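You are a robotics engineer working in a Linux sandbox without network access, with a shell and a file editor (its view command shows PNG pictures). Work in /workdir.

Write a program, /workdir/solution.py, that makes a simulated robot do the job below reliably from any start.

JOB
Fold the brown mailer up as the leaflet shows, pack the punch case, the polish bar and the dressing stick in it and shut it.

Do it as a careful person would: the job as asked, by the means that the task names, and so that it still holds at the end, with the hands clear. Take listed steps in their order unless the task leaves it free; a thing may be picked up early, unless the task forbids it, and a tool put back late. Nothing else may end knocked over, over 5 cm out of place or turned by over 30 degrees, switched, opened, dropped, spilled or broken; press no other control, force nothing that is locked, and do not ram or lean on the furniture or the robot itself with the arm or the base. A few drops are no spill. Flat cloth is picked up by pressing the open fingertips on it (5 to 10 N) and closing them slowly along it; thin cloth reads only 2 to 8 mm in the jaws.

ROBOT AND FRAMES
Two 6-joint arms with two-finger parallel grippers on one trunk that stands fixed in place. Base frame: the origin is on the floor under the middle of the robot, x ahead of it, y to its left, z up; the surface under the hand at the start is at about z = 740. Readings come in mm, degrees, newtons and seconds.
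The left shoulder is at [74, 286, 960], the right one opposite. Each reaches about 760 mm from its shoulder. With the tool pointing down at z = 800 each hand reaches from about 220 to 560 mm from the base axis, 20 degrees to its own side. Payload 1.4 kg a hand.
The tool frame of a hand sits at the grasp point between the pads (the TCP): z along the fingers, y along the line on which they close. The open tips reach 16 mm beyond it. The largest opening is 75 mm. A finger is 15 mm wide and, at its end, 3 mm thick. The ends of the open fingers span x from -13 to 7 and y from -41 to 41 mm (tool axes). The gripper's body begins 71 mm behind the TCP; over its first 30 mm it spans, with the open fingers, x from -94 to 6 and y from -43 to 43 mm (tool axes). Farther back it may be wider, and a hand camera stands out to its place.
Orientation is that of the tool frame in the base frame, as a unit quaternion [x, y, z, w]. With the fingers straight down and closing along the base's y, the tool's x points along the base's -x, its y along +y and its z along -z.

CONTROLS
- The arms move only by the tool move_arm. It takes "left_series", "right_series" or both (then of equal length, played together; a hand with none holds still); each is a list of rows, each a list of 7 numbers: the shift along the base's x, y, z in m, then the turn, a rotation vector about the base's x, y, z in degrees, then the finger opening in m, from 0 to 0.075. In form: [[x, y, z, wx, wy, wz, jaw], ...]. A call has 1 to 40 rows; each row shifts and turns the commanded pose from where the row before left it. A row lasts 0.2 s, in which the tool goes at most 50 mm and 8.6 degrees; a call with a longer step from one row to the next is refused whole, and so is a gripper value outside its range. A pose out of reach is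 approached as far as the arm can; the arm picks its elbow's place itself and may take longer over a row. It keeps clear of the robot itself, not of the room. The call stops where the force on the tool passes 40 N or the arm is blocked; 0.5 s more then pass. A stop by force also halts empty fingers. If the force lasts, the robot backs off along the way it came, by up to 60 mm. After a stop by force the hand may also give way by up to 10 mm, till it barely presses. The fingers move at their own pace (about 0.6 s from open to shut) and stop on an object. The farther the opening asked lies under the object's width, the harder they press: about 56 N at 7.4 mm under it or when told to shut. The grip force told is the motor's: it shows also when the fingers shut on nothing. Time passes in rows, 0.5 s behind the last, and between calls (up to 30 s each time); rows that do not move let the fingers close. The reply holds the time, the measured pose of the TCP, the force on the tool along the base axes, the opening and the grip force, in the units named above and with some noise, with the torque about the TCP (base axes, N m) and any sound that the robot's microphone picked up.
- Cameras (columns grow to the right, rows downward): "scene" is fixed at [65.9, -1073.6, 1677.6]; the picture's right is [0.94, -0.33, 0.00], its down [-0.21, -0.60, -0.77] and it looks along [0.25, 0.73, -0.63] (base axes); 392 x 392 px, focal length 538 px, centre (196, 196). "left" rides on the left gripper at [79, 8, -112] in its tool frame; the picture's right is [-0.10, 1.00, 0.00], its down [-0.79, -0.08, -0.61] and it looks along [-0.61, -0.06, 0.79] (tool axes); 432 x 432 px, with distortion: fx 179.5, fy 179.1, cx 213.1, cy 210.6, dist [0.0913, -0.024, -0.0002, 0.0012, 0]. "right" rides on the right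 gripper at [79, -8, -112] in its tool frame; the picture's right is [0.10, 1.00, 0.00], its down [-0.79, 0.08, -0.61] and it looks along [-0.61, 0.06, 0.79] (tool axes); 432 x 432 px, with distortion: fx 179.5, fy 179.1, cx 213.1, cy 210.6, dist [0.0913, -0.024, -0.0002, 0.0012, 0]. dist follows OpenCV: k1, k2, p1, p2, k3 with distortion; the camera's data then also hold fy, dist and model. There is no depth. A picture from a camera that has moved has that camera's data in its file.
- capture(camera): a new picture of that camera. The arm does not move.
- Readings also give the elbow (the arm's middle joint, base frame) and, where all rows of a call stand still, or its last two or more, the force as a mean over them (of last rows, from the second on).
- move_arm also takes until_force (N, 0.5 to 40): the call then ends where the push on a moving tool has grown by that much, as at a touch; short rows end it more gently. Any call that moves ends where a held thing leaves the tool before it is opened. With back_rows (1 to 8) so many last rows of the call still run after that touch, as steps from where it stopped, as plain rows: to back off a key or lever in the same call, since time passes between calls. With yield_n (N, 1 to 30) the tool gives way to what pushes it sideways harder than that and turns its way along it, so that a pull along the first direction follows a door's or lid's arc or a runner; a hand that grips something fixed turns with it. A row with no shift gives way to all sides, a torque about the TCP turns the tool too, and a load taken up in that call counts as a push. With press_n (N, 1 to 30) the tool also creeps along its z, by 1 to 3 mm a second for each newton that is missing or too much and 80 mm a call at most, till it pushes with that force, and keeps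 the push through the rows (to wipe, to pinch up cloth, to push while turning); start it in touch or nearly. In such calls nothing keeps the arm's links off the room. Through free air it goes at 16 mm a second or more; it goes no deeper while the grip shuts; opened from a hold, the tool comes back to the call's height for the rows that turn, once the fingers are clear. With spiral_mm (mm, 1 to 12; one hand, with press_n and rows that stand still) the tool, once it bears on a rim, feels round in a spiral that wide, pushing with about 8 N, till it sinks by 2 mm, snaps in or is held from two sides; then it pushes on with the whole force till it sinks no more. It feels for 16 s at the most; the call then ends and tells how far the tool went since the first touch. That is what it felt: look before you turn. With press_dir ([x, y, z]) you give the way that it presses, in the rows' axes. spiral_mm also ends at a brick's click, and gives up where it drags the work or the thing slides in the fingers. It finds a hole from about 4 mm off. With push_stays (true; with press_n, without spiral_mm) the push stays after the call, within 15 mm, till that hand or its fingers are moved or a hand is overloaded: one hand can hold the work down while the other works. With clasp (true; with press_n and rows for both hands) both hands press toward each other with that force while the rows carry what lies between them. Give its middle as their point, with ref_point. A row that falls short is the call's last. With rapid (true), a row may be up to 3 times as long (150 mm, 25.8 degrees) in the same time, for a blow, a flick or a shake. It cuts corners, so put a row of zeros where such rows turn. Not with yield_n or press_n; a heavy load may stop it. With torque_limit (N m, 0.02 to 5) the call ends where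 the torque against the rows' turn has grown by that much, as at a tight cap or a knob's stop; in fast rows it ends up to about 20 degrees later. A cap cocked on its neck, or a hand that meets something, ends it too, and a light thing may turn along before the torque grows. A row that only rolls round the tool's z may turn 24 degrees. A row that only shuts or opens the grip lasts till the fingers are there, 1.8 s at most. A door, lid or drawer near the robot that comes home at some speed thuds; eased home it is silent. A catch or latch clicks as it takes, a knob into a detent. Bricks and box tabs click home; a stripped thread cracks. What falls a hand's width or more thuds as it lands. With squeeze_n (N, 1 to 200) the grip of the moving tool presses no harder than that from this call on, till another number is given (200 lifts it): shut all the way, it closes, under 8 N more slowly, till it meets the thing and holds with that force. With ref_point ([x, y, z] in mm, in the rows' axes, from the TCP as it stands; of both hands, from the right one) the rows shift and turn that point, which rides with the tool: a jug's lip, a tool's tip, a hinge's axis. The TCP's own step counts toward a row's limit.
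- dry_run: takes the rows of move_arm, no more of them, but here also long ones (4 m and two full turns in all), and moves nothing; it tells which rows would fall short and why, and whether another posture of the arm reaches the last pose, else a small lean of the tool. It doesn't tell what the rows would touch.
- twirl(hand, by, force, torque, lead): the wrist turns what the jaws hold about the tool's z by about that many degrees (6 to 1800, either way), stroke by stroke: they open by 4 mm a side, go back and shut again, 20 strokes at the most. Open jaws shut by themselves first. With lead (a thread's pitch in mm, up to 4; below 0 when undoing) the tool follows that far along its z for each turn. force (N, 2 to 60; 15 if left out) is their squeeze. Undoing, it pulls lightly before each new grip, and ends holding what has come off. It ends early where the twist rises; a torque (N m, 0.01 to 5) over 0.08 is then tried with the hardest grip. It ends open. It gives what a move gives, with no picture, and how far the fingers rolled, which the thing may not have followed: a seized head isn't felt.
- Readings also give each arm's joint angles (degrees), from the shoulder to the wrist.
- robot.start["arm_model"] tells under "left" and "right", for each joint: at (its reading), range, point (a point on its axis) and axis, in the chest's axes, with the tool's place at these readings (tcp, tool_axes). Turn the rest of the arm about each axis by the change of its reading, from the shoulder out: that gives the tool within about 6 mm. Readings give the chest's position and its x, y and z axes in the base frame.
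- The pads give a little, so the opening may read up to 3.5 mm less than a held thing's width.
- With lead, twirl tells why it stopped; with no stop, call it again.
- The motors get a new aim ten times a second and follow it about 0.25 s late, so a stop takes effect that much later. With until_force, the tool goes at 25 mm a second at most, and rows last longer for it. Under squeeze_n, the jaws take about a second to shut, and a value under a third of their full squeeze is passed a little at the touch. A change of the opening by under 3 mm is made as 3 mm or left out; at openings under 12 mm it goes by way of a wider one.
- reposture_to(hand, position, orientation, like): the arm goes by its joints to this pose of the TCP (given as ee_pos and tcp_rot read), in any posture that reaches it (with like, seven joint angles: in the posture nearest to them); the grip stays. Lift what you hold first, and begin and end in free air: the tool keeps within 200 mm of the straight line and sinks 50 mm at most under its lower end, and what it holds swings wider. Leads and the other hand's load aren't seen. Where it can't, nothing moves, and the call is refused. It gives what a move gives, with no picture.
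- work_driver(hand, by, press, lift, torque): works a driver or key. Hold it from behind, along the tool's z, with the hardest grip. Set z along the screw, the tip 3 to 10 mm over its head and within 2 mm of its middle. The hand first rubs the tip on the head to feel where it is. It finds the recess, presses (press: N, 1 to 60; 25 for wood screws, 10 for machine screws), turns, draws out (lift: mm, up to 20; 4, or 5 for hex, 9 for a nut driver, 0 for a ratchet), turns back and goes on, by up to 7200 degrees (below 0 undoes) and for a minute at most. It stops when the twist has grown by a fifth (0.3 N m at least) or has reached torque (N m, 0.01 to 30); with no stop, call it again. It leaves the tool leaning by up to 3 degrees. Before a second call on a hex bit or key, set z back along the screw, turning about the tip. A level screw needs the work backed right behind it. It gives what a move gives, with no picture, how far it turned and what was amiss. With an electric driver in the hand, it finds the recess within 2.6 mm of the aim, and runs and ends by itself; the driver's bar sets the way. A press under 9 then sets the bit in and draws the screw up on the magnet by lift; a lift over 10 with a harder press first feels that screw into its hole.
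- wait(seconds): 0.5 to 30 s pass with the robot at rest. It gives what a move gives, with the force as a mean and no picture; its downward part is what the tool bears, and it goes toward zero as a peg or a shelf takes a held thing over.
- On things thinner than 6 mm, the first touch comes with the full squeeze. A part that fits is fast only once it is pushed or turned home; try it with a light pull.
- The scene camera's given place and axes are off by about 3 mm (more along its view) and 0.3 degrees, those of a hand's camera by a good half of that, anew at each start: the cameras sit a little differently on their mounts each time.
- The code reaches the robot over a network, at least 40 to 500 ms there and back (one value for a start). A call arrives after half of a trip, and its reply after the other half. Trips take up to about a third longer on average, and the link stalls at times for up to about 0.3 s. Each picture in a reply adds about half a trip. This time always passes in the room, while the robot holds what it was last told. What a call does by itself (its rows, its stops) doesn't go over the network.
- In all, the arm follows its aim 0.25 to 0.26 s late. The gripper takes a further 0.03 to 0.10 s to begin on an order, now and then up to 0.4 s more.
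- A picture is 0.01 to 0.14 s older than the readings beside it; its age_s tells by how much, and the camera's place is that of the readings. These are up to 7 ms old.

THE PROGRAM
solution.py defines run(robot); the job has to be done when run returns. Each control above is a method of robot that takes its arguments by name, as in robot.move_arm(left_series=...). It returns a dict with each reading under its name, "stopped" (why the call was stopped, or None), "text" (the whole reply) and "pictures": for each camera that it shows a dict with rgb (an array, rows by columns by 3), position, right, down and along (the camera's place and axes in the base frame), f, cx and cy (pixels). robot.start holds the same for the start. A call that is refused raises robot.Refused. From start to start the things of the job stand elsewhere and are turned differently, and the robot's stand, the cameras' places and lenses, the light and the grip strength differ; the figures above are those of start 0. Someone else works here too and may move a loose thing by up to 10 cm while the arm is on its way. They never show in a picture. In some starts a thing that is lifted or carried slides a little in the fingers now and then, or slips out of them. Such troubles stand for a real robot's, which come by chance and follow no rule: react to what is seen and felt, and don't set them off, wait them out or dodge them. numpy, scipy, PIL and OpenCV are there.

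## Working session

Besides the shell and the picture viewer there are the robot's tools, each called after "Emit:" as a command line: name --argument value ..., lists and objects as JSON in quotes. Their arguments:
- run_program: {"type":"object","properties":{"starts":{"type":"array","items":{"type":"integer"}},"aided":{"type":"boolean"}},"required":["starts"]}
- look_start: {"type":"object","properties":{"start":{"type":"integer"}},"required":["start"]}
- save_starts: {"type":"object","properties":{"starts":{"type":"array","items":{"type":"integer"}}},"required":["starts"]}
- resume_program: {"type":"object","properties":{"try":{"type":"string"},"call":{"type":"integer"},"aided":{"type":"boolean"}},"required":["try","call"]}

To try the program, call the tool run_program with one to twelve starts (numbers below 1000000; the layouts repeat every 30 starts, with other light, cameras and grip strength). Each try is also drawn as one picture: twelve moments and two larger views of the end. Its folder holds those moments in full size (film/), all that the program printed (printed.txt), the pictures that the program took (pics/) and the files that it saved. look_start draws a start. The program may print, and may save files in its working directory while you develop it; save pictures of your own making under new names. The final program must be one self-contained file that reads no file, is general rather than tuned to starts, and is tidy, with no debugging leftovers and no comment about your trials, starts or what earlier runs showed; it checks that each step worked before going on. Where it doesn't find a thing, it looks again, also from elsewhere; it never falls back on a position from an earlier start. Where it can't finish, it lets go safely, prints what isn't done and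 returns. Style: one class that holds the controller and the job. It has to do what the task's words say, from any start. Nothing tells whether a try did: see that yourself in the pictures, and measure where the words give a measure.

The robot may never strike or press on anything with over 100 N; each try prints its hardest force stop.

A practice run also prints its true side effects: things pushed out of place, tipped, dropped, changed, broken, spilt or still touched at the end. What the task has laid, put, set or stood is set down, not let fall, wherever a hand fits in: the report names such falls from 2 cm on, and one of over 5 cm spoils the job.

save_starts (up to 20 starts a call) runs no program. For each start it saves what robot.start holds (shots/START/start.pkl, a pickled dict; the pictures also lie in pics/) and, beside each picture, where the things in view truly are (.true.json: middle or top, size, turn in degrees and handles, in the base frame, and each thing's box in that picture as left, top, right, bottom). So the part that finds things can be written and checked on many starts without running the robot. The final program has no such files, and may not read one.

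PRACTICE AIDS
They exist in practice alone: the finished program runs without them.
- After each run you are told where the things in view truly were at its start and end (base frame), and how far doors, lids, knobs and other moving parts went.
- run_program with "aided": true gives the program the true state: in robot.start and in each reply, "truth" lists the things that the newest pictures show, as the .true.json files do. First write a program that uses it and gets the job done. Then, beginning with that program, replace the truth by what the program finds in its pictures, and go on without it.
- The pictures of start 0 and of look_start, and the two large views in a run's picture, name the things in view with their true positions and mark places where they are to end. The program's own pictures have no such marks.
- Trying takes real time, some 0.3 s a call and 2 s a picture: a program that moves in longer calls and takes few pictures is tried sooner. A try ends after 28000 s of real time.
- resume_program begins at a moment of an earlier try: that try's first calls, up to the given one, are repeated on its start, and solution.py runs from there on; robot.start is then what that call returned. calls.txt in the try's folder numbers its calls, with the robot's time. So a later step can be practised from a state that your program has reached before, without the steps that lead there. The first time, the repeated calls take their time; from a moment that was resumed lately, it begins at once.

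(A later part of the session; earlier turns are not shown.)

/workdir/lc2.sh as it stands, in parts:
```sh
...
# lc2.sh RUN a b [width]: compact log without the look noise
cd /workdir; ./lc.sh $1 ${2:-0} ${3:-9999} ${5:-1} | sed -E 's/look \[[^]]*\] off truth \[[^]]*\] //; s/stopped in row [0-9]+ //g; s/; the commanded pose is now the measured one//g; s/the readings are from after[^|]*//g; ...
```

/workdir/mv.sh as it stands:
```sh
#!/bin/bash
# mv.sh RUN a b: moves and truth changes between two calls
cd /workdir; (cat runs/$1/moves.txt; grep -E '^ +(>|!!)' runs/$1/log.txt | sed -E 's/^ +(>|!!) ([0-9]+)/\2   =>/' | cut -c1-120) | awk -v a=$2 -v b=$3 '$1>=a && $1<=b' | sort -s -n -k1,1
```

Emit:
run_program --starts '[41,42,43,44,45,46,47,48]' --aided true

```text
start 41: the program ran to its end; ended at 1278 s after 614 calls; force stops 0; side effects: none; picture: runs/103_start41/film.png
truly, at the start (base frame, mm): brown mailer middle [298.0, 42.0, 741.0], turned -111.0 degrees; punch case middle [414.0, 377.0, 748.0], turned -5.0 degrees; brown mailer inside top [302.0, 40.0, 743.0], turned -111.0 degrees; polish bar middle [336.0, -337.0, 748.0], turned 12.0 degrees; dressing stick middle [482.0, -302.0, 748.0], turned -128.0 degrees; brown mailer left outer wall middle [346.0, 168.0, 741.0], turned to -0.0 degrees (shut 90.0, open 0.0); brown mailer left front ear middle [254.0, 189.0, 741.0], turned to -0.0 degrees (shut 90.0, open 0.0); brown mailer left wall top middle [361.0, 205.0, 741.0], turned to 0.0 degrees (shut 90.0, open 0.0); brown mailer front wall middle [209.0, 76.0, 741.0], turned to -0.0 degrees (shut 90.0, open 0.0); brown mailer left back ear middle [429.0, 121.0, 741.0], turned to 0.0 degrees (shut 90.0, open 0.0); brown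 mailer right back ear middle [343.0, -105.0, 741.0], turned to 0.0 degrees (shut 90.0, open 0.0); brown mailer left inner wall middle [375.0, 242.0, 741.0], turned to 0.0 degrees (shut 90.0, open 0.0); brown mailer right outer wall middle [250.0, -85.0, 741.0], turned to -0.0 degrees (shut 90.0, open 0.0); brown mailer right wall top middle [236.0, -122.0, 741.0], turned to 0.0 degrees (shut 90.0, open 0.0); brown mailer back wall middle [388.0, 8.0, 741.0], turned to -0.0 degrees (shut 90.0, open 0.0); brown mailer right inner wall middle [222.0, -158.0, 741.0], turned to 0.0 degrees (shut 90.0, open 0.0)
truly, at the end (base frame, mm): brown mailer right wall top middle [395.0, -103.0, 815.0], turned to 89.3 degrees (shut 90.0, open 0.0); brown mailer left wall top middle [387.0, 88.0, 815.0], turned to 89.8 degrees (shut 90.0, open 0.0); brown mailer right outer wall middle [395.0, -106.0, 778.0], turned to 89.6 degrees (shut 90.0, open 0.0); brown mailer right lid wing middle [396.0, -93.0, 785.0], turned to 92.5 degrees (shut 90.0, open 0.0); brown mailer right inner wall middle [395.0, -99.0, 779.0], turned to 90.1 degrees (shut 90.0, open 0.0); brown mailer left outer wall middle [387.0, 91.0, 778.0], turned to 89.6 degrees (shut 90.0, open 0.0); brown mailer left lid wing middle [389.0, 79.0, 785.0], turned to 90.2 degrees (shut 90.0, open 0.0); brown mailer left inner wall middle [387.0, 84.0, 779.0], turned to 89.6 degrees (shut 90.0, open 0.0); brown mailer lid middle [391.0, -7.0, 812.0], turned to 91.3 degrees (shut 90.0, open 0.0); brown mailer front wall middle [332.0, -10.0, 778.0], turned to 89.3 degrees (shut 90.0, open 0.0); brown mailer tuck flap middle [335.0, -10.0, 777.0], turned to 88.4 degrees (shut 90.0, open 0.0); brown mailer back wall middle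 [449.0, -5.0, 778.0], turned to 91.0 degrees (shut 90.0, open 0.0); scrap tray middle [345.0, -520.0, 755.0], turned -88.0 degrees; leaflet middle [735.0, 43.0, 873.0], turned -91.0 degrees
truly, parts that move: brown mailer left outer wall turns from 90 (shut) to 0 (open) degrees: -0 at the start, -0.8 to 89.9 on the way, 89.6 at the end; brown mailer left front ear turns from 90 (shut) to 0 (open) degrees: -0 at the start, -3.7 to 167.6 on the way, 89.5 at the end; brown mailer left wall top turns from 90 (shut) to 0 (open) degrees: 0 at the start, -1.4 to 90.8 on the way, 89.8 at the end; brown mailer front wall turns from 90 (shut) to 0 (open) degrees: -0 at the start, -0 to 136.3 on the way, 89.3 at the end; brown mailer left back ear turns from 90 (shut) to 0 (open) degrees: 0 at the start, -26.9 to 165 on the way, 89.5 at the end; brown mailer right back ear turns from 90 (shut) to 0 (open) degrees: 0 at the start, -35.3 to 166.8 on the way, 89.5 at the end; brown mailer left inner wall turns from 90 (shut) to 0 (open) degrees: 0 at the start, 0 to 108.8 on the way, 89.6 at the end; brown mailer right outer wall turns from 90 (shut) to 0 (open) degrees: -0 at the start, -0.1 to 90.3 on the way, 89.6 at the end

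start 42: the program ran to its end; ended at 1358 s after 639 calls; force stops 0; side effects: none; picture: runs/103_start42/film.png
truly, at the start (base frame, mm): brown mailer middle [291.0, 63.0, 741.0], turned -94.0 degrees; punch case middle [478.0, 337.0, 748.0], turned 75.0 degrees; brown mailer inside top [295.0, 62.0, 743.0], turned -94.0 degrees; polish bar middle [231.0, -309.0, 748.0], turned -84.0 degrees; dressing stick middle [413.0, -183.0, 748.0], turned -17.0 degrees; brown mailer right wall top middle [278.0, -112.0, 741.0], turned to 0.0 degrees (shut 90.0, open 0.0); brown mailer right outer wall middle [281.0, -72.0, 741.0], turned to -0.0 degrees (shut 90.0, open 0.0); brown mailer right inner wall middle [275.0, -151.0, 741.0], turned to 0.0 degrees (shut 90.0, open 0.0); brown mailer right back ear middle [376.0, -65.0, 741.0], turned to 0.0 degrees (shut 90.0, open 0.0); brown mailer right front ear middle [188.0, -52.0, 741.0], turned to -0.0 degrees (shut 90.0, open 0.0); brown mailer right lid wing middle [471.0, -65.0, 741.0], turned to 0.0 degrees (shut 90.0, open 0.0); brown mailer left outer wall middle [301.0, 197.0, 741.0], turned to -0.0 degrees (shut 90.0, open 0.0); brown mailer back wall middle [386.0, 56.0, 741.0], turned to -0.0 degrees (shut 90.0, open 0.0); brown mailer left wall top middle [304.0, 237.0, 741.0], turned to 0.0 degrees (shut 90.0, open 0.0); brown mailer left front ear middle [206.0, 191.0, 741.0], turned to -0.0 degrees (shut 90.0, open 0.0); brown mailer left back ear middle [394.0, 177.0, 741.0], turned to 0.0 degrees (shut 90.0, open 0.0)
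truly, at the end (base frame, mm): brown mailer right wall top middle [382.0, -94.0, 814.0], turned to 90.7 degrees (shut 90.0, open 0.0); brown mailer left wall top middle [375.0, 96.0, 815.0], turned to 89.2 degrees (shut 90.0, open 0.0); brown mailer right outer wall middle [382.0, -98.0, 778.0], turned to 89.6 degrees (shut 90.0, open 0.0); brown mailer right lid wing middle [383.0, -86.0, 785.0], turned to 89.7 degrees (shut 90.0, open 0.0); brown mailer right inner wall middle [382.0, -90.0, 778.0], turned to 88.7 degrees (shut 90.0, open 0.0); brown mailer left outer wall middle [375.0, 99.0, 778.0], turned to 89.6 degrees (shut 90.0, open 0.0); brown mailer left lid wing middle [377.0, 88.0, 785.0], turned to 90.1 degrees (shut 90.0, open 0.0); brown mailer left inner wall middle [376.0, 92.0, 779.0], turned to 90.2 degrees (shut 90.0, open 0.0); brown mailer lid middle [379.0, 1.0, 812.0], turned to 91.3 degrees (shut 90.0, open 0.0); brown mailer front wall middle [319.0, -1.0, 778.0], turned to 89.3 degrees (shut 90.0, open 0.0); brown mailer tuck flap middle [322.0, -1.0, 777.0], turned to 88.4 degrees (shut 90.0, open 0.0); brown mailer back wall middle [437.0, 3.0, 778.0], turned to 91.0 degrees (shut 90.0, open 0.0); scrap tray middle [345.0, -520.0, 755.0], turned -88.0 degrees; leaflet middle [734.0, 1.0, 873.0], turned -94.0 degrees
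truly, parts that move: brown mailer right wall top turns from 90 (shut) to 0 (open) degrees: 0 at the start, -1.5 to 91.4 on the way, 90.7 at the end; brown mailer right outer wall turns from 90 (shut) to 0 (open) degrees: -0 at the start, -0.1 to 90.3 on the way, 89.6 at the end; brown mailer right inner wall turns from 90 (shut) to 0 (open) degrees: 0 at the start, 0 to 105.8 on the way, 88.7 at the end; brown mailer right back ear turns from 90 (shut) to 0 (open) degrees: 0 at the start, -36 to 165.1 on the way, 89.5 at the end; brown mailer right front ear turns from 90 (shut) to 0 (open) degrees: -0 at the start, -19.1 to 166 on the way, 89.5 at the end; brown mailer right lid wing turns from 90 (shut) to 0 (open) degrees: 0 at the start, -24.5 to 169.5 on the way, 89.7 at the end; brown mailer left outer wall turns from 90 (shut) to 0 (open) degrees: -0 at the start, -0.1 to 90.3 on the way, 89.6 at the end; brown mailer back wall turns from 90 (shut) to 0 (open) degrees: -0 at the start, -0.1 to 148.2 on the way, 91 at the end

start 43: the program ran to its end; ended at 1174 s after 637 calls; force stops 0; side effects: none; picture: runs/103_start43/film.png
truly, at the start (base frame, mm): brown mailer middle [325.0, 58.0, 741.0], turned -63.0 degrees; punch case middle [437.0, 341.0, 748.0], turned -48.0 degrees; brown mailer inside top [329.0, 60.0, 743.0], turned -63.0 degrees; polish bar middle [485.0, -182.0, 748.0], turned 54.0 degrees; dressing stick middle [390.0, -254.0, 748.0], turned -82.0 degrees; brown mailer right front ear middle [297.0, -93.0, 741.0], turned to -0.0 degrees (shut 90.0, open 0.0); brown mailer right outer wall middle [387.0, -62.0, 741.0], turned to -0.0 degrees (shut 90.0, open 0.0); brown mailer right wall top middle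 [406.0, -97.0, 741.0], turned to 0.0 degrees (shut 90.0, open 0.0); brown mailer right inner wall middle [424.0, -132.0, 741.0], turned to 0.0 degrees (shut 90.0, open 0.0); brown mailer front wall middle [241.0, 15.0, 741.0], turned to -0.0 degrees (shut 90.0, open 0.0); brown mailer left outer wall middle [263.0, 178.0, 741.0], turned to -0.0 degrees (shut 90.0, open 0.0); brown mailer left back ear middle [353.0, 209.0, 741.0], turned to 0.0 degrees (shut 90.0, open 0.0); brown mailer left wall top middle [245.0, 214.0, 741.0], turned to 0.0 degrees (shut 90.0, open 0.0); brown mailer right back ear middle [465.0, -6.0, 741.0], turned to 0.0 degrees (shut 90.0, open 0.0); brown mailer back wall middle [410.0, 102.0, 741.0], turned to -0.0 degrees (shut 90.0, open 0.0); brown mailer left front ear middle [186.0, 123.0, 741.0], turned to -0.0 degrees (shut 90.0, open 0.0)
truly, at the end (base frame, mm): brown mailer right wall top middle [391.0, -96.0, 815.0], turned to 89.1 degrees (shut 90.0, open 0.0); brown mailer left wall top middle [384.0, 94.0, 814.0], turned to 90.4 degrees (shut 90.0, open 0.0); brown mailer right outer wall middle [392.0, -100.0, 778.0], turned to 89.6 degrees (shut 90.0, open 0.0); brown mailer left outer wall middle [383.0, 97.0, 778.0], turned to 89.6 degrees (shut 90.0, open 0.0); brown mailer right lid wing middle [393.0, -89.0, 785.0], turned to 89.2 degrees (shut 90.0, open 0.0); brown mailer left lid wing middle [386.0, 86.0, 785.0], turned to 89.5 degrees (shut 90.0, open 0.0); brown mailer right inner wall middle [391.0, -93.0, 779.0], turned to 90.3 degrees (shut 90.0, open 0.0); brown mailer left inner wall middle [384.0, 90.0, 779.0], turned to 89.0 degrees (shut 90.0, open 0.0); brown mailer lid middle [388.0, -1.0, 812.0],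 turned to 91.5 degrees (shut 90.0, open 0.0); brown mailer front wall middle [328.0, -4.0, 778.0], turned to 89.3 degrees (shut 90.0, open 0.0); brown mailer tuck flap middle [331.0, -4.0, 777.0], turned to 88.2 degrees (shut 90.0, open 0.0); brown mailer back wall middle [446.0, 1.0, 778.0], turned to 90.8 degrees (shut 90.0, open 0.0); scrap tray middle [395.0, -470.0, 755.0], turned -88.0 degrees
truly, parts that move: brown mailer right front ear turns from 90 (shut) to 0 (open) degrees: -0 at the start, -4 to 167.7 on the way, 89.5 at the end; brown mailer right outer wall turns from 90 (shut) to 0 (open) degrees: -0 at the start, -0.1 to 90.3 on the way, 89.6 at the end; brown mailer right wall top turns from 90 (shut) to 0 (open) degrees: 0 at the start, -1.5 to 90.9 on the way, 89.1 at the end; brown mailer right inner wall turns from 90 (shut) to 0 (open) degrees: 0 at the start, 0 to 114.6 on the way, 90.3 at the end; brown mailer front wall turns from 90 (shut) to 0 (open) degrees: -0 at the start, -0 to 137.4 on the way, 89.3 at the end; brown mailer left outer wall turns from 90 (shut) to 0 (open) degrees: -0 at the start, -0.1 to 90.3 on the way, 89.6 at the end; brown mailer left back ear turns from 90 (shut) to 0 (open) degrees: 0 at the start, -35.6 to 168.3 on the way, 89.5 at the end; brown mailer left wall top turns from 90 (shut) to 0 (open) degrees: 0 at the start, -1.5 to 90.8 on the way, 90.4 at the end

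start 44: the program ran to its end; ended at 1146 s after 619 calls; force stops 0; side effects: none; picture: runs/103_start44/film.png
truly, at the start (base frame, mm): brown mailer middle [306.0, 80.0, 741.0], turned -104.0 degrees; punch case middle [398.0, 389.0, 748.0], turned -90.0 degrees; brown mailer inside top [310.0, 79.0, 743.0], turned -104.0 degrees; polish bar middle [517.0, -153.0, 748.0], turned 9.0 degrees; dressing stick middle [453.0, -345.0, 748.0], turned -27.0 degrees; brown mailer right back ear middle [369.0, -60.0, 741.0], turned to 0.0 degrees (shut 90.0, open 0.0); brown mailer left outer wall middle [338.0, 211.0, 741.0], turned to -0.0 degrees (shut 90.0, open 0.0); brown mailer right wall top middle [265.0, -90.0, 741.0], turned to 0.0 degrees (shut 90.0, open 0.0); brown mailer right outer wall middle [274.0, -51.0, 741.0], turned to -0.0 degrees (shut 90.0, open 0.0); brown mailer left back ear middle [427.0, 176.0, 741.0], turned to 0.0 degrees (shut 90.0, open 0.0); brown mailer right inner wall middle [255.0, -128.0, 741.0], turned to 0.0 degrees (shut 90.0, open 0.0); brown mailer left wall top middle [348.0, 250.0, 741.0], turned to 0.0 degrees (shut 90.0, open 0.0); brown mailer back wall middle [399.0, 57.0, 741.0], turned to -0.0 degrees (shut 90.0, open 0.0); brown mailer left inner wall middle [357.0, 288.0, 741.0], turned to 0.0 degrees (shut 90.0, open 0.0); brown mailer left front ear middle [244.0, 221.0, 741.0], turned to -0.0 degrees (shut 90.0, open 0.0); brown mailer right lid wing middle [463.0, -76.0, 741.0], turned to 0.0 degrees (shut 90.0, open 0.0)
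truly, at the end (base frame, mm): brown mailer right wall top middle [403.0, -100.0, 815.0], turned to 89.4 degrees (shut 90.0, open 0.0); brown mailer left wall top middle [396.0, 90.0, 815.0], turned to 90.1 degrees (shut 90.0, open 0.0); brown mailer right outer wall middle [403.0, -104.0, 778.0], turned to 89.6 degrees (shut 90.0, open 0.0); brown mailer right lid wing middle [404.0, -92.0, 785.0], turned to 89.4 degrees (shut 90.0, open 0.0); brown mailer right inner wall middle [403.0, -96.0, 779.0], turned to 90.0 degrees (shut 90.0, open 0.0); brown mailer left outer wall middle [395.0, 93.0, 778.0], turned to 89.6 degrees (shut 90.0, open 0.0); brown mailer left lid wing middle [397.0, 82.0, 785.0], turned to 89.2 degrees (shut 90.0, open 0.0); brown mailer left inner wall middle [396.0, 86.0, 779.0], turned to 89.3 degrees (shut 90.0, open 0.0); brown mailer lid middle [399.0, -5.0, 812.0], turned to 91.3 degrees (shut 90.0, open 0.0); brown mailer front wall middle [340.0, -7.0, 778.0], turned to 89.3 degrees (shut 90.0, open 0.0); brown mailer tuck flap middle [343.0, -7.0, 777.0], turned to 88.4 degrees (shut 90.0, open 0.0); brown mailer back wall middle [457.0, -3.0, 778.0], turned to 91.0 degrees (shut 90.0, open 0.0); scrap tray middle [395.0, -470.0, 755.0], turned -88.0 degrees
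truly, parts that move: brown mailer right back ear turns from 90 (shut) to 0 (open) degrees: 0 at the start, -36.6 to 165.7 on the way, 89.5 at the end; brown mailer left outer wall turns from 90 (shut) to 0 (open) degrees: -0 at the start, -0.1 to 90.1 on the way, 89.6 at the end; brown mailer right wall top turns from 90 (shut) to 0 (open) degrees: 0 at the start, -1.3 to 91 on the way, 89.4 at the end; brown mailer right outer wall turns from 90 (shut) to 0 (open) degrees: -0 at the start, -0.1 to 90.3 on the way, 89.6 at the end; brown mailer left back ear turns from 90 (shut) to 0 (open) degrees: 0 at the start, -26.1 to 166.8 on the way, 89.5 at the end; brown mailer right inner wall turns from 90 (shut) to 0 (open) degrees: 0 at the start, 0 to 104.9 on the way, 90 at the end; brown mailer left wall top turns from 90 (shut) to 0 (open) degrees: 0 at the start, -1.4 to 91.9 on the way, 90.1 at the end; brown mailer back wall turns from 90 (shut) to 0 (open) degrees: -0 at the start, -0.1 to 148.3 on the way, 91 at the end

start 45: the program ran to its end; ended at 1217 s after 651 calls; force stops 0; side effects: none; picture: runs/103_start45/film.png
truly, at the start (base frame, mm): brown mailer middle [276.0, 70.0, 741.0], turned -91.0 degrees; punch case middle [366.0, 441.0, 748.0], turned -148.0 degrees; brown mailer inside top [280.0, 70.0, 743.0], turned -91.0 degrees; polish bar middle [592.0, -110.0, 748.0], turned -80.0 degrees; dressing stick middle [388.0, -251.0, 748.0], turned -145.0 degrees; brown mailer left back ear middle [373.0, 190.0, 741.0], turned to 0.0 degrees (shut 90.0, open 0.0); brown mailer left outer wall middle [279.0, 205.0, 741.0], turned to -0.0 degrees (shut 90.0, open 0.0); brown mailer left wall top middle [279.0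, 245.0, 741.0], turned to 0.0 degrees (shut 90.0, open 0.0); brown mailer left inner wall middle [280.0, 284.0, 741.0], turned to 0.0 degrees (shut 90.0, open 0.0); brown mailer left lid wing middle [468.0, 181.0, 741.0], turned to 0.0 degrees (shut 90.0, open 0.0); brown mailer back wall middle [372.0, 69.0, 741.0], turned to -0.0 degrees (shut 90.0, open 0.0); brown mailer left front ear middle [184.0, 194.0, 741.0], turned to -0.0 degrees (shut 90.0, open 0.0); brown mailer right outer wall middle [274.0, -65.0, 741.0], turned to -0.0 degrees (shut 90.0, open 0.0); brown mailer right wall top middle [273.0, -104.0, 741.0], turned to 0.0 degrees (shut 90.0, open 0.0); brown mailer right inner wall middle [272.0, -144.0, 741.0], turned to 0.0 degrees (shut 90.0, open 0.0); brown mailer lid middle [466.0, 67.0, 741.0], turned to -0.0 degrees (shut 90.0, open 0.0)
truly, at the end (base frame, mm): brown mailer right wall top middle [388.0, -100.0, 815.0], turned to 89.0 degrees (shut 90.0, open 0.0); brown mailer left wall top middle [382.0, 90.0, 815.0], turned to 89.6 degrees (shut 90.0, open 0.0); brown mailer right outer wall middle [388.0, -103.0, 778.0], turned to 89.6 degrees (shut 90.0, open 0.0); brown mailer right lid wing middle [390.0, -92.0, 785.0], turned to 89.2 degrees (shut 90.0, open 0.0); brown mailer left outer wall middle [382.0, 93.0, 778.0], turned to 89.6 degrees (shut 90.0, open 0.0); brown mailer left lid wing middle [384.0, 82.0, 785.0], turned to 89.2 degrees (shut 90.0, open 0.0); brown mailer right inner wall middle [388.0, -96.0, 779.0], turned to 90.4 degrees (shut 90.0, open 0.0); brown mailer left inner wall middle [382.0, 86.0, 779.0], turned to 89.8 degrees (shut 90.0, open 0.0); brown mailer lid middle [385.0, -5.0, 812.0], turned to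 91.4 degrees (shut 90.0, open 0.0); brown mailer front wall middle [326.0, -7.0, 778.0], turned to 89.3 degrees (shut 90.0, open 0.0); brown mailer tuck flap middle [329.0, -7.0, 777.0], turned to 88.2 degrees (shut 90.0, open 0.0); brown mailer back wall middle [443.0, -3.0, 778.0], turned to 90.9 degrees (shut 90.0, open 0.0); scrap tray middle [395.0, -420.0, 755.0], turned -88.0 degrees; new grindstone middle [415.0, -610.0, 821.0], turned -90.0 degrees; leaflet middle [792.0, 157.0, 873.0], turned -89.0 degrees; steel flange middle [415.0, -610.0, 804.0], turned -90.0 degrees
truly, parts that move: brown mailer left back ear turns from 90 (shut) to 0 (open) degrees: 0 at the start, -25.8 to 164.3 on the way, 89.5 at the end; brown mailer left outer wall turns from 90 (shut) to 0 (open) degrees: -0 at the start, -0.1 to 89.9 on the way, 89.6 at the end; brown mailer left wall top turns from 90 (shut) to 0 (open) degrees: 0 at the start, -1.4 to 92.2 on the way, 89.6 at the end; brown mailer left inner wall turns from 90 (shut) to 0 (open) degrees: 0 at the start, 0 to 102.8 on the way, 89.8 at the end; brown mailer left lid wing turns from 90 (shut) to 0 (open) degrees: 0 at the start, 0 to 169.3 on the way, 89.2 at the end; brown mailer back wall turns from 90 (shut) to 0 (open) degrees: -0 at the start, -0.1 to 148.2 on the way, 90.9 at the end; brown mailer left front ear turns from 90 (shut) to 0 (open) degrees: -0 at the start, -12.3 to 163.3 on the way, 89.5 at the end; brown mailer right outer wall turns from 90 (shut) to 0 (open) degrees: -0 at the start, -0.1 to 90.3 on the way, 89.6 at the end

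start 46: the program ran to its end; ended at 1361 s after 628 calls; force stops 0; side effects: none; picture: runs/103_start46/film.png
truly, at the start (base frame, mm): brown mailer middle [328.0, -41.0, 741.0], turned -89.0 degrees; punch case middle [639.0, 319.0, 748.0], turned 112.0 degrees; brown mailer inside top [332.0, -41.0, 743.0], turned -89.0 degrees; polish bar middle [652.0, -299.0, 748.0], turned 100.0 degrees; dressing stick middle [476.0, -246.0, 748.0], turned -56.0 degrees; brown mailer left outer wall middle [325.0, 94.0, 741.0], turned to -0.0 degrees (shut 90.0, open 0.0); brown mailer left wall top middle [325.0, 134.0, 741.0], turned to 0.0 degrees (shut 90.0, open 0.0); brown mailer left inner wall middle [324.0, 173.0, 741.0], turned to 0.0 degrees (shut 90.0, open 0.0); brown mailer left front ear middle [232.0, 78.0, 741.0], turned to -0.0 degrees (shut 90.0, open 0.0); brown mailer left back ear middle [420.0, 82.0, 741.0], turned to 0.0 degrees (shut 90.0, open 0.0); brown mailer front wall middle [233.0, -43.0, 741.0], turned to -0.0 degrees (shut 90.0, open 0.0); brown mailer back wall middle [424.0, -39.0, 741.0], turned to -0.0 degrees (shut 90.0, open 0.0); brown mailer left lid wing middle [515.0, 77.0, 741.0], turned to 0.0 degrees (shut 90.0, open 0.0); brown mailer right outer wall middle [331.0, -176.0, 741.0], turned to -0.0 degrees (shut 90.0, open 0.0); brown mailer right front ear middle [236.0, -164.0, 741.0], turned to -0.0 degrees (shut 90.0, open 0.0); brown mailer right wall top middle [332.0, -216.0, 741.0], turned to 0.0 degrees (shut 90.0, open 0.0)
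truly, at the end (base frame, mm): brown mailer right wall top middle [393.0, -95.0, 815.0], turned to 89.7 degrees (shut 90.0, open 0.0); brown mailer left wall top middle [386.0, 96.0, 815.0], turned to 89.7 degrees (shut 90.0, open 0.0); brown mailer right outer wall middle [393.0, -98.0, 778.0], turned to 89.6 degrees (shut 90.0, open 0.0); brown mailer right lid wing middle [394.0, -86.0, 785.0], turned to 90.0 degrees (shut 90.0, open 0.0); brown mailer right inner wall middle [393.0, -91.0, 779.0], turned to 89.8 degrees (shut 90.0, open 0.0); brown mailer left outer wall middle [386.0, 99.0, 778.0], turned to 89.6 degrees (shut 90.0, open 0.0); brown mailer left lid wing middle [388.0, 87.0, 785.0], turned to 92.2 degrees (shut 90.0, open 0.0); brown mailer left inner wall middle [386.0, 92.0, 779.0], turned to 89.8 degrees (shut 90.0, open 0.0); brown mailer lid middle [390.0, 1.0, 812.0], turned to 91.3 degrees (shut 90.0, open 0.0); brown mailer front wall middle [330.0, -2.0, 778.0], turned to 89.3 degrees (shut 90.0, open 0.0); brown mailer tuck flap middle [333.0, -1.0, 777.0], turned to 88.4 degrees (shut 90.0, open 0.0); brown mailer back wall middle [448.0, 3.0, 778.0], turned to 91.0 degrees (shut 90.0, open 0.0); scrap tray middle [445.0, -476.0, 755.0], turned -85.0 degrees
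truly, parts that move: brown mailer left outer wall turns from 90 (shut) to 0 (open) degrees: -0 at the start, -0.1 to 90.3 on the way, 89.6 at the end; brown mailer left wall top turns from 90 (shut) to 0 (open) degrees: 0 at the start, -1.4 to 91 on the way, 89.7 at the end; brown mailer left inner wall turns from 90 (shut) to 0 (open) degrees: 0 at the start, 0 to 110.1 on the way, 89.8 at the end; brown mailer left front ear turns from 90 (shut) to 0 (open) degrees: -0 at the start, -3.1 to 166.3 on the way, 89.5 at the end; brown mailer left back ear turns from 90 (shut) to 0 (open) degrees: 0 at the start, -36 to 164.6 on the way, 89.5 at the end; brown mailer front wall turns from 90 (shut) to 0 (open) degrees: -0 at the start, -0 to 136.7 on the way, 89.3 at the end; brown mailer back wall turns from 90 (shut) to 0 (open) degrees: -0 at the start, -0 to 149.1 on the way, 91 at the end; brown mailer left lid wing turns from 90 (shut) to 0 (open) degrees: 0 at the start, -35.3 to 169.6 on the way, 92.2 at the end

start 47: the program ran to its end; ended at 1241 s after 571 calls; force stops 0; side effects: none; picture: runs/103_start47/film.png
truly, at the start (base frame, mm): brown mailer middle [416.0, 8.0, 741.0], turned -83.0 degrees; punch case middle [541.0, 405.0, 748.0], turned -176.0 degrees; brown mailer inside top [420.0, 9.0, 743.0], turned -83.0 degrees; polish bar middle [422.0, -309.0, 748.0], turned 155.0 degrees; dressing stick middle [629.0, -231.0, 748.0], turned -85.0 degrees; brown mailer right inner wall middle [443.0, -204.0, 741.0], turned to 0.0 degrees (shut 90.0, open 0.0); brown mailer right wall top middle [438.0, -165.0, 741.0], turned to 0.0 degrees (shut 90.0, open 0.0); brown mailer right front ear middle [338.0, -124.0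, 741.0], turned to -0.0 degrees (shut 90.0, open 0.0); brown mailer right outer wall middle [433.0, -126.0, 741.0], turned to -0.0 degrees (shut 90.0, open 0.0); brown mailer left front ear middle [308.0, 117.0, 741.0], turned to -0.0 degrees (shut 90.0, open 0.0); brown mailer left outer wall middle [400.0, 142.0, 741.0], turned to -0.0 degrees (shut 90.0, open 0.0); brown mailer front wall middle [322.0, -3.0, 741.0], turned to -0.0 degrees (shut 90.0, open 0.0); brown mailer left wall top middle [395.0, 182.0, 741.0], turned to 0.0 degrees (shut 90.0, open 0.0); brown mailer left inner wall middle [390.0, 221.0, 741.0], turned to 0.0 degrees (shut 90.0, open 0.0); brown mailer right back ear middle [525.0, -100.0, 741.0], turned to 0.0 degrees (shut 90.0, open 0.0); brown mailer left back ear middle [495.0, 141.0, 741.0], turned to 0.0 degrees (shut 90.0, open 0.0)
truly, at the end (base frame, mm): brown mailer right wall top middle [390.0, -101.0, 815.0], turned to 89.2 degrees (shut 90.0, open 0.0); brown mailer left wall top middle [388.0, 89.0, 815.0], turned to 89.8 degrees (shut 90.0, open 0.0); brown mailer right outer wall middle [390.0, -104.0, 778.0], turned to 89.6 degrees (shut 90.0, open 0.0); brown mailer right lid wing middle [391.0, -93.0, 785.0], turned to 89.7 degrees (shut 90.0, open 0.0); brown mailer right inner wall middle [390.0, -97.0, 779.0], turned to 90.3 degrees (shut 90.0, open 0.0); brown mailer left outer wall middle [388.0, 93.0, 778.0], turned to 89.6 degrees (shut 90.0, open 0.0); brown mailer left lid wing middle [390.0, 81.0, 785.0], turned to 90.0 degrees (shut 90.0, open 0.0); brown mailer left inner wall middle [388.0, 86.0, 779.0], turned to 89.6 degrees (shut 90.0, open 0.0); brown mailer lid middle [389.0, -6.0, 812.0], turned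 to 91.3 degrees (shut 90.0, open 0.0); brown mailer front wall middle [330.0, -6.0, 778.0], turned to 89.3 degrees (shut 90.0, open 0.0); brown mailer tuck flap middle [333.0, -6.0, 777.0], turned to 88.4 degrees (shut 90.0, open 0.0); brown mailer back wall middle [447.0, -5.0, 778.0], turned to 91.0 degrees (shut 90.0, open 0.0); scrap tray middle [495.0, -472.0, 755.0], turned -87.0 degrees
truly, parts that move: brown mailer right inner wall turns from 90 (shut) to 0 (open) degrees: 0 at the start, 0 to 110.4 on the way, 90.3 at the end; brown mailer right wall top turns from 90 (shut) to 0 (open) degrees: 0 at the start, -1.5 to 90.8 on the way, 89.2 at the end; brown mailer right front ear turns from 90 (shut) to 0 (open) degrees: -0 at the start, -16.5 to 167.5 on the way, 89.5 at the end; brown mailer right outer wall turns from 90 (shut) to 0 (open) degrees: -0 at the start, -0.1 to 90.2 on the way, 89.6 at the end; brown mailer left front ear turns from 90 (shut) to 0 (open) degrees: -0 at the start, -16.5 to 166.9 on the way, 89.5 at the end; brown mailer left outer wall turns from 90 (shut) to 0 (open) degrees: -0 at the start, -0.1 to 89.8 on the way, 89.6 at the end; brown mailer front wall turns from 90 (shut) to 0 (open) degrees: -0 at the start, -0 to 145 on the way, 89.3 at the end; brown mailer left wall top turns from 90 (shut) to 0 (open) degrees: 0 at the start, -1.5 to 90.7 on the way, 89.8 at the end

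start 48: the program ran to its end; ended at 1629 s after 804 calls; force stops 1, the hardest at 40 N; side effects: none; picture: runs/103_start48/film.png
truly, at the start (base frame, mm): brown mailer middle [293.0, 83.0, 741.0], turned -104.0 degrees; punch case middle [486.0, 291.0, 748.0], turned -154.0 degrees; brown mailer inside top [296.0, 82.0, 743.0], turned -104.0 degrees; polish bar middle [556.0, -172.0, 748.0], turned -152.0 degrees; dressing stick middle [358.0, -248.0, 748.0], turned -141.0 degrees; brown mailer right back ear middle [354.0, -58.0, 741.0], turned to 0.0 degrees (shut 90.0, open 0.0); brown mailer right inner wall middle [240.0, -124.0, 741.0], turned to 0.0 degrees (shut 90.0, open 0.0); brown mailer right lid wing middle [448.0, -75.0, 741.0], turned to 0.0 degrees (shut 90.0, open 0.0); brown mailer right wall top middle [249.0, -86.0, 741.0], turned to 0.0 degrees (shut 90.0, open 0.0); brown mailer right outer wall middle [259.0, -48.0, 741.0], turned to -0.0 degrees (shut 90.0, open 0.0); brown mailer left outer wall middle [326.0, 214.0, 741.0], turned to -0.0 degrees (shut 90.0, open 0.0); brown mailer left front ear middle [231.0, 224.0, 741.0], turned to -0.0 degrees (shut 90.0, open 0.0); brown mailer left wall top middle [336.0, 252.0, 741.0], turned to 0.0 degrees (shut 90.0, open 0.0); brown mailer front wall middle [200.0, 107.0, 741.0], turned to -0.0 degrees (shut 90.0, open 0.0); brown mailer left back ear middle [414.0, 177.0, 741.0], turned to 0.0 degrees (shut 90.0, open 0.0); brown mailer back wall middle [385.0, 59.0, 741.0], turned to -0.0 degrees (shut 90.0, open 0.0)
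truly, at the end (base frame, mm): brown mailer middle [405.0, 2.0, 741.0], turned -89.0 degrees; punch case middle [418.0, -2.0, 751.0], turned 91.0 degrees; brown mailer inside top [409.0, 2.0, 743.0], turned -89.0 degrees; polish bar middle [415.0, 8.0, 768.0], turned -89.0 degrees; dressing stick middle [353.0, -280.0, 752.0], turned -170.0 degrees; brown mailer left lid wing middle [462.0, 118.0, 872.0], turned to 0.3 degrees (shut 90.0, open 0.0); brown mailer right lid wing middle [468.0, -111.0, 872.0], turned to 0.9 degrees (shut 90.0, open 0.0); brown mailer left wall top middle [403.0, 97.0, 815.0], turned to 90.3 degrees (shut 90.0, open 0.0); brown mailer right wall top middle [407.0, -93.0, 815.0], turned to 90.3 degrees (shut 90.0, open 0.0); brown mailer left outer wall middle [403.0, 100.0, 778.0], turned to 89.6 degrees (shut 90.0, open 0.0); brown mailer left inner wall middle [403.0, 93.0, 779.0], turned to 89.1 degrees (shut 90.0, open 0.0); brown mailer right outer wall middle [408.0, -97.0, 778.0], turned to 89.6 degrees (shut 90.0, open 0.0); brown mailer right inner wall middle [407.0, -89.0, 779.0], turned to 89.2 degrees (shut 90.0, open 0.0); brown mailer tuck flap middle [466.0, 3.0, 962.0], turned to -0.3 degrees (shut 90.0, open 0.0); brown mailer lid middle [465.0, 3.0, 872.0], turned to 0.2 degrees (shut 90.0, open 0.0); brown mailer front wall middle [346.0, 0.0, 778.0], turned to 89.3 degrees (shut 90.0, open 0.0)
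truly, parts that move: brown mailer right back ear turns from 90 (shut) to 0 (open) degrees: 0 at the start, -36.4 to 165.2 on the way, 89.5 at the end; brown mailer right inner wall turns from 90 (shut) to 0 (open) degrees: 0 at the start, 0 to 110.6 on the way, 89.2 at the end; brown mailer right lid wing turns from 90 (shut) to 0 (open) degrees: 0 at the start, 0 to 2 on the way, 0.9 at the end; brown mailer right wall top turns from 90 (shut) to 0 (open) degrees: 0 at the start, -1.4 to 91.1 on the way, 90.3 at the end; brown mailer right outer wall turns from 90 (shut) to 0 (open) degrees: -0 at the start, -0.1 to 90.3 on the way, 89.6 at the end; brown mailer left outer wall turns from 90 (shut) to 0 (open) degrees: -0 at the start, -0.1 to 90 on the way, 89.6 at the end; brown mailer left front ear turns from 90 (shut) to 0 (open) degrees: -0 at the start, -10.9 to 166.7 on the way, 89.5 at the end; brown mailer left wall top turns from 90 (shut) to 0 (open) degrees: 0 at the start, -1.4 to 90.7 on the way, 90.3 at the end
Trouble as I crease the right wall: the arm was stopped: stopped in row 8 (right hand): the force on the tool passed its limit at 40 N (the readings are from after the stop); the commanded pose is now the measured one
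Trouble as I pack the dressing stick: the dressing stick is not to be seen
Trouble as I pack the dressing stick: the dressing stick is not to be seen
Trouble as I pack the dressing stick: the dressing stick is not to be seen
Trouble as I pack the dressing stick: the dressing stick is not to be seen
Trouble as I pack the dressing stick: the dressing stick is not to be seen
```

```bash
cd /workdir; ./sm.sh 103 x; grep -E '^ +!!' runs/103*/log.txt | grep -v click | sed -E 's/runs.103_start//; s/.log.txt: *!!//; s/stopped in row [0-9]+ //; s/; the commanded.*//' | cut -c1-110 | tr '\n' ';' | sed 's/the held thing left the tool/LEFT/g'
```

```text
103_start41 s:po@47 s:dr@64 >CF@82 CF@98 RF@117 >RB@143 RB@159 RB@177 >EL@203 EL@219 ER@247 CL@276 CR@296 SF@315 SB@332 WR@349{rfrea=82(90) rbaea=83(90) rto=63(79) rin=113(101)} WL@386{lbaea=96(90) lto=75(90) lin=102(90)} SEAT@421 p:pu@445 p:po@472 p:dr@497 GL@524 GR@547 T@568 LID@592 None@614  
103_start42 s:pu@47 s:po@65 s:po@83 s:dr@100 s:dr@119 >CF@138 >CF@154 CF@170 RF@189 >RB@213 RB@229 >EL@254 EL@270 ER@296 CL@321 CR@339 SF@357 WR@374{rfrea=103(90) rbaea=104(90) rto=74(90) rin=99(89)} WL@411{lfrea=81(90) lbaea=82(90) lto=60(89)} SEAT@445 p:pu@466 p:po@495 p:dr@525 GL@553 GR@573 T@595 LID@617 None@639  
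103_start43 s:pu@47 s:po@66 s:dr@86 s:dr@105 s:dr@123 >CF@140 >CF@156 CF@172 RF@190 >RB@215 RB@231 >EL@256 EL@272 ER@298 CL@323 CR@341 SF@359 WR@376{rfrea=82(90) rbaea=105(90)} WL@412{lfrea=81(90) lbaea=80(90) lto=81(91) lin=107(89)} SEAT@447 p:pu@469 p:po@496 p:dr@525 GL@552 GR@573 T@593 LID@615 None@637  
103_start44 s:dr@47 s:po@64 s:po@88 s:po@105 >CF@122 CF@138 RF@156 >RB@180 RB@196 >EL@221 EL@237 ER@262 CL@287 SB@305 CR@322 SF@341 WR@358{rfrea=82(90) rbaea=83(90) rto=65(89) rin=110(90)} WL@395{lfrea=80(90) lou=84(90) lto=98(90)} SEAT@429 p:pu@450 p:po@481 p:dr@506 GL@531 GR@551 T@572 LID@597 None@619  
103_start45 s:po@47 s:dr@70 s:dr@92 s:dr@112 >CF@130 >CF@146 CF@162 RF@182 >RB@209 RB@225 >EL@250 EL@266 ER@296 SB@325 CL@342 CR@360 SF@378 WR@395{rfrea=103(90) rbaea=103(90) rto=69(80) rin=107(99)} WL@431{lfrea=81(90) lbaea=97(90) lto=77(90) lin=111(90)} SEAT@465 p:pu@486 p:po@512 p:dr@538 GL@565 GR@586 T@606 LID@629 None@651  
103_start46 s:po@47 s:dr@67 s:pu@87 s:dr@106 >CF@123 >CF@139 CF@155 RF@173 >RB@198 RB@214 >EL@239 EL@255 ER@282 CL@308 CR@326 SF@344 WR@361{rfrea=103(90) rbaea=101(90) rto=69(81) rin=107(98)} WL@405{lfrea=81(90) lbaea=97(90) lto=77(90) lin=110(89)} SEAT@441 p:pu@463 p:po@489 p:dr@516 GL@542 GR@563 T@583 LID@606 None@628  
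103_start47 s:po@51 s:dr@71 >CF@92 CF@108 RF@126 >RB@150 RB@166 >EL@191 EL@207 ER@232 CL@258 CR@276 SF@294 WR@311{rfrea=106(90) rbaea=102(90) rto=69(90) rin=104(90)} WL@348{lfrea=81(90) lbaea=98(90) lou=83(90) lin=95(90)} SEAT@382 p:pu@404 p:po@433 p:dr@459 GL@484 GR@507 T@527 LID@549 None@571  
103_start48 s:po@47 s:pu@68 s:po@86 s:dr@103 s:dr@122 s:dr@141 >CF@160 CF@176 RF@194 >RB@219 RB@235 RB@256 RB@274 RB@292 RB@311 >EL@338 EL@354 ER@380 CL@406 CR@424 CR@442 CR@464 SF@482 WR@499{rfrea=81(90) rbaea=80(90) rto=104(90) rin=78(89)} WL@535{lfrea=82(90) lbaea=81(90) lto=59(90)} SEAT@569 p:pu@590 p:po@617 p:dr@644 p:dr@676 p:dr@708 p:dr@740 p:dr@772 p:dr@804  Trouble as I crease the right wall: the arm was stopped: stopped in row 8 (right hand): the force on the tool passed its limit at 40 N (the readings are from after the stop); the commanded pose is now the measured one | Trouble as I pack the dressing stick: the dressing stick is not to be seen | Trouble as I pack the dressing stick: the dressing stick is not to be seen | Trouble as I pack the dressing s
41 131 ['(left hand): LEFT;41 186 ['(left hand): LEFT;41 363 ['(right hand): LEFT;41 366 ['(right hand): LEFT;41 398 ['(left hand): LEFT;42 388 ['(right hand): LEFT;43 203 ['(right hand): LEFT;43 390 ['(right hand): LEFT;43 424 ['(left hand): LEFT;44 372 ['(right hand): LEFT;45 197 ['(left hand): LEFT;45 443 ['(left hand): LEFT;46 186 ['(right hand): LEFT;46 375 ['(right hand): LEFT;46 380 ['(right hand): LEFT;46 388 ['(right hand): LEFT;46 417 ['(left hand): LEFT;47 325 ['(right hand): LEFT;47 360 ['(left hand): LEFT;48 298 ['(left hand): LEFT;48 450 ['(right hand): the force on the tool passed its limit at 40 N (the readings are from after the'];48 513 ['(right hand): LEFT;48 547 ['(left hand): LEFT;
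```

```bash
cd /workdir; ./mv.sh 103_start48 235 325 | grep -E 'pinch|=>|raise_back:10(8|9)' | cut -c1-130 | head -44; echo; ./mv.sh 103_start48 424 475 | grep -E 'pinch|=>|crease|settle|let_go' | cut -c1-130; grep 'pack dress' runs/103_start48/log.txt
```

```text
237 pinch:958 l at[100 125 29] e[-0.6 -1.8 0.6] r[0 0 0] F[-8 3 0] j69.9/0
238 pinch:959 l at[100 125 7] e[-0.6 -1.7 -0.7] r[0 0 0] F[-2 1 2] j69.9/0
242 pinch:961 l at[100 125 -1] e[0.3 -0.6 -2.7] r[0 0 0] F[-2 1 23] j69.9/0
243 pinch:962 l at[96 125 4] e[-11.2 0.6 -5.1] r[0 2 0] F[6 -1 20] j50.2/0
244 pinch:963 l at[81 125 27] e[-6.3 1.7 -8.6] r[1 2 -1] F[0 0 15] j46.0/0
258 pinch:958 l at[100 125 29] e[-0. -1.6 0.9] r[0 0 0] F[3 -2 0] j69.9/0
259 pinch:959 l at[100 125 7] e[-1. 0.4 0. ] r[0 0 0] F[-1 -1 1] j69.9/0
260 pinch:961 l at[100 125 -1] e[-0.7 -0.8 -2.5] r[0 0 0] F[2 -3 21] j69.7/0
261 pinch:962 l at[96 125 4] e[-5.7 -0.4 -3.7] r[0 1 0] F[9 0 20] j63.7/13
261   => back=9 lid=-11
262 pinch:963 l at[81 125 27] e[-8.2 0.3 -9.5] r[1 3 0] F[1 0 16] j45.0/0
262   => back=0 lid=0
276 pinch:958 l at[100 125 29] e[-1.2 -0.2 -0.1] r[0 0 0] F[-2 1 0] j69.9/0
277 pinch:959 l at[100 125 7] e[-0.4 -0.4 0.8] r[0 0 0] F[1 -1 2] j69.9/0
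278 pinch:961 l at[100 125 -1] e[-0.9 -0.8 -2.4] r[0 0 0] F[-3 -1 22] j69.9/0
279 pinch:962 l at[96 125 4] e[-5.9 -0.4 -4.1] r[0 2 0] F[8 -1 21] j64.2/14
279   => back=9 lid=-11
280 pinch:963 l at[81 125 27] e[-7.9 1.2 -9.6] r[1 2 -1] F[0 -2 15] j45.2/0
280   => back=0 lid=0 m=[370  44  -6]
294 pinch:958 l at[100 125 29] e[-1.2 -1.2 0.2] r[0 0 0] F[-9 3 1] j69.9/0
295 pinch:959 l at[100 125 7] e[0.2 -0.3 0.6] r[0 0 0] F[-5 3 2] j69.9/0
296 pinch:961 l at[100 125 -1] e[-1.3 -0.3 -2.2] r[0 0 0] F[0 -1 21] j69.9/0
297 pinch:962 l at[96 125 4] e[-4.9 -0.1 -4.7] r[0 1 0] F[9 0 18] j64.5/11
297   => back=8 lid=-10
298   => back=-0 lid=0
298   => ['stopped in row 3 (left hand): the held thing left the tool; the commanded pose is now the measured one']
299 pinch:963 l at[81 125 27] e[-7.3 0.4 -9.9] r[0 2 0] F[2 0 15] j45.0/0
299   => lbaea=6
300   => lbaea=0
301   => m=[367  41  -4]
313 pinch:958 l at[100 125 29] e[0.2 -0.3 -0.4] r[0 0 0] F[-2 2 2] j69.9/0
314 pinch:959 l at[100 125 7] e[1.7 1.6 0.3] r[0 0 0] F[4 -2 -1] j69.9/0
317 pinch:961 l at[100 125 -1] e[0.1 0.8 -2.3] r[0 0 0] F[0 0 23] j69.9/0
318 pinch:962 l at[96 125 4] e[-5.5 1.6 -3.4] r[0 1 0] F[7 0 19] j63.2/9
318   => back=10
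319 pinch:963 l at[81 125 27] e[-4.3 1.8 -1.8] r[0 1 0] F[-1 1 19] j63.2/9
319   => back=61 lbaea=-9
320 raise_back:1080 r at[90 -160 61] e[1.3 -1. 0.3] r[0 0 0] F[2 -1 -2] j35.9/0
321 raise_back:1081 r at[84 -131 48] e[-0.3 -1.7 -1.5] r[0 0 0] F[1 -1 0] j35.9/0
322   => rbaea=5
323 raise_back:1085 l at[83 125 33] e[-0.5 1.1 3.6] r[1 0 0] F[0 1 -1] j74.9/0 r at[84 -131 48] e[-0. -1.3 -4.3] r[0 0 0] F[3 0 1]
323   => back=57 lbaea=-5
324 raise_back:1086 l at[20 215 130] e[0.9 -2.9 1. ] r[0 0 0] F[-1 -1 0] j23.9/0
324   => lbaea=-1

425 crease_side:1231 r at[-42 -215 120] e[0.5 -0.3 0.9] r[0 0 0] F[-2 -1 -1] j74.9/0
426 pinch:958 r at[-34 -219 30] e[1. 1. 1.] r[0 0 0] F[3 3 1] j74.9/0
427 pinch:959 r at[-34 -219 8] e[-0.5 0.6 0.6] r[0 0 0] F[1 2 2] j74.9/0
428 pinch:961 r at[-34 -219 0] e[-8.3 -0.1 -3.9] r[-1 1 1] F[2 5 20] j74.6/0
429 pinch:962 r at[-34 -214 5] e[-14. 8.8 -5.9] r[2 3 0] F[1 -1 16] j51.0/0
430 pinch:963 r at[-35 -205 23] e[-24.3 4.6 -10.3] r[2 7 0] F[-3 0 16] j50.7/0
430   => rfrea=91
431 crease_side:1233 r at[-35 -209 28] e[-5.1 -2.3 -1.1] r[0 1 0] F[1 1 -1] j74.6/0
431   => rfrea=88 m=[408   2   2]
432 crease_side:1234 r at[-34 -218 51] e[-1. 0.6 -0.6] r[0 0 0] F[-2 0 -4] j74.6/0
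443 crease_side:1231 r at[-42 -215 120] e[0.4 -0.6 -0.3] r[0 0 0] F[3 1 1] j74.6/0
444 pinch:958 r at[-34 -219 30] e[1.2 1. -0.5] r[0 0 0] F[0 1 2] j74.6/0
445 pinch:959 r at[-34 -219 8] e[-1.5 0.3 5.7] r[0 0 0] F[1 1 6] j74.6/0
446 settle:781 r at[-34 -219 8] e[-1.6 0. 5.4] r[0 0 0] F[-1 2 10] j74.6/0
447 settle:781 r at[-34 -219 8] e[-1. -0. 4.7] r[0 0 0] F[-1 1 12] j74.6/0
448 settle:781 r at[-34 -219 8] e[-1.3 -0.4 4.3] r[0 0 0] F[-5 0 13] j74.6/0
449 pinch:961 r at[-34 -219 0] e[-7.3 -3.4 2.2] r[-3 1 1] F[-2 8 33] j74.1/0
450 pinch:962 r at[-34 -214 5] e[-9.2 -3.4 -5.1] r[5 2 1] F[3 -1 5] j52.5/0
450   => ['stopped in row 8 (right hand): the force on the tool passed its limit at 40 N (the readings are from after th
451   => m=[409   7   1]
452 let_go:1571 r at[-52 -215 90] e[-1.4 -1.9 -5.9] r[-1 0 0] F[5 1 -1] j74.9/0
454 let_go:1571 l at[-29 241 264] e[-0.3 -0.5 -0.5] r[0 0 0] F[0 -2 -1] j74.9/0
465 crease_side:1231 r at[-42 -215 120] e[0.2 -0.3 -0.5] r[0 0 0] F[6 0 2] j74.9/0
466 pinch:958 r at[-34 -219 30] e[-0.1 0.7 0.6] r[0 0 0] F[-2 0 3] j74.9/0
467 pinch:959 r at[-34 -219 8] e[-1.2 0. 0.5] r[0 0 0] F[1 0 1] j74.9/0
468 pinch:961 r at[-34 -219 0] e[-5. -0.8 -4.4] r[-1 1 0] F[3 1 19] j74.9/0
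469 pinch:962 r at[-34 -214 5] e[-3.1 1.2 -3.7] r[0 1 0] F[-1 -5 20] j69.4/14
469   => rin=10
470 pinch:963 r at[-35 -205 23] e[-1.6 2.8 -1.6] r[1 1 0] F[-1 -1 17] j69.4/13
470   => rin=41
471 crease_side:1233 r at[-35 -209 28] e[-2.4 -2.4 0.4] r[-1 0 0] F[1 1 -1] j74.9/0
471   => rin=13
472 crease_side:1234 r at[-34 -219 51] e[-0.6 1.2 -0.9] r[0 0 0] F[3 1 -3] j74.9/0
   pack dress [ 342.5 -248.9   39.3] true [ 358. -248.  748. -141.    0.]
   pack dress [ 341.  -260.2   38. ] true [ 356. -260.  748. -141.    0.]
   pack dress [ 340.1 -269.2   38. ] true [ 355. -269.  748. -142.    0.]
   pack dress [ 338.1 -277.6   38. ] true [ 355. -276.  748. -142.    0.]
```

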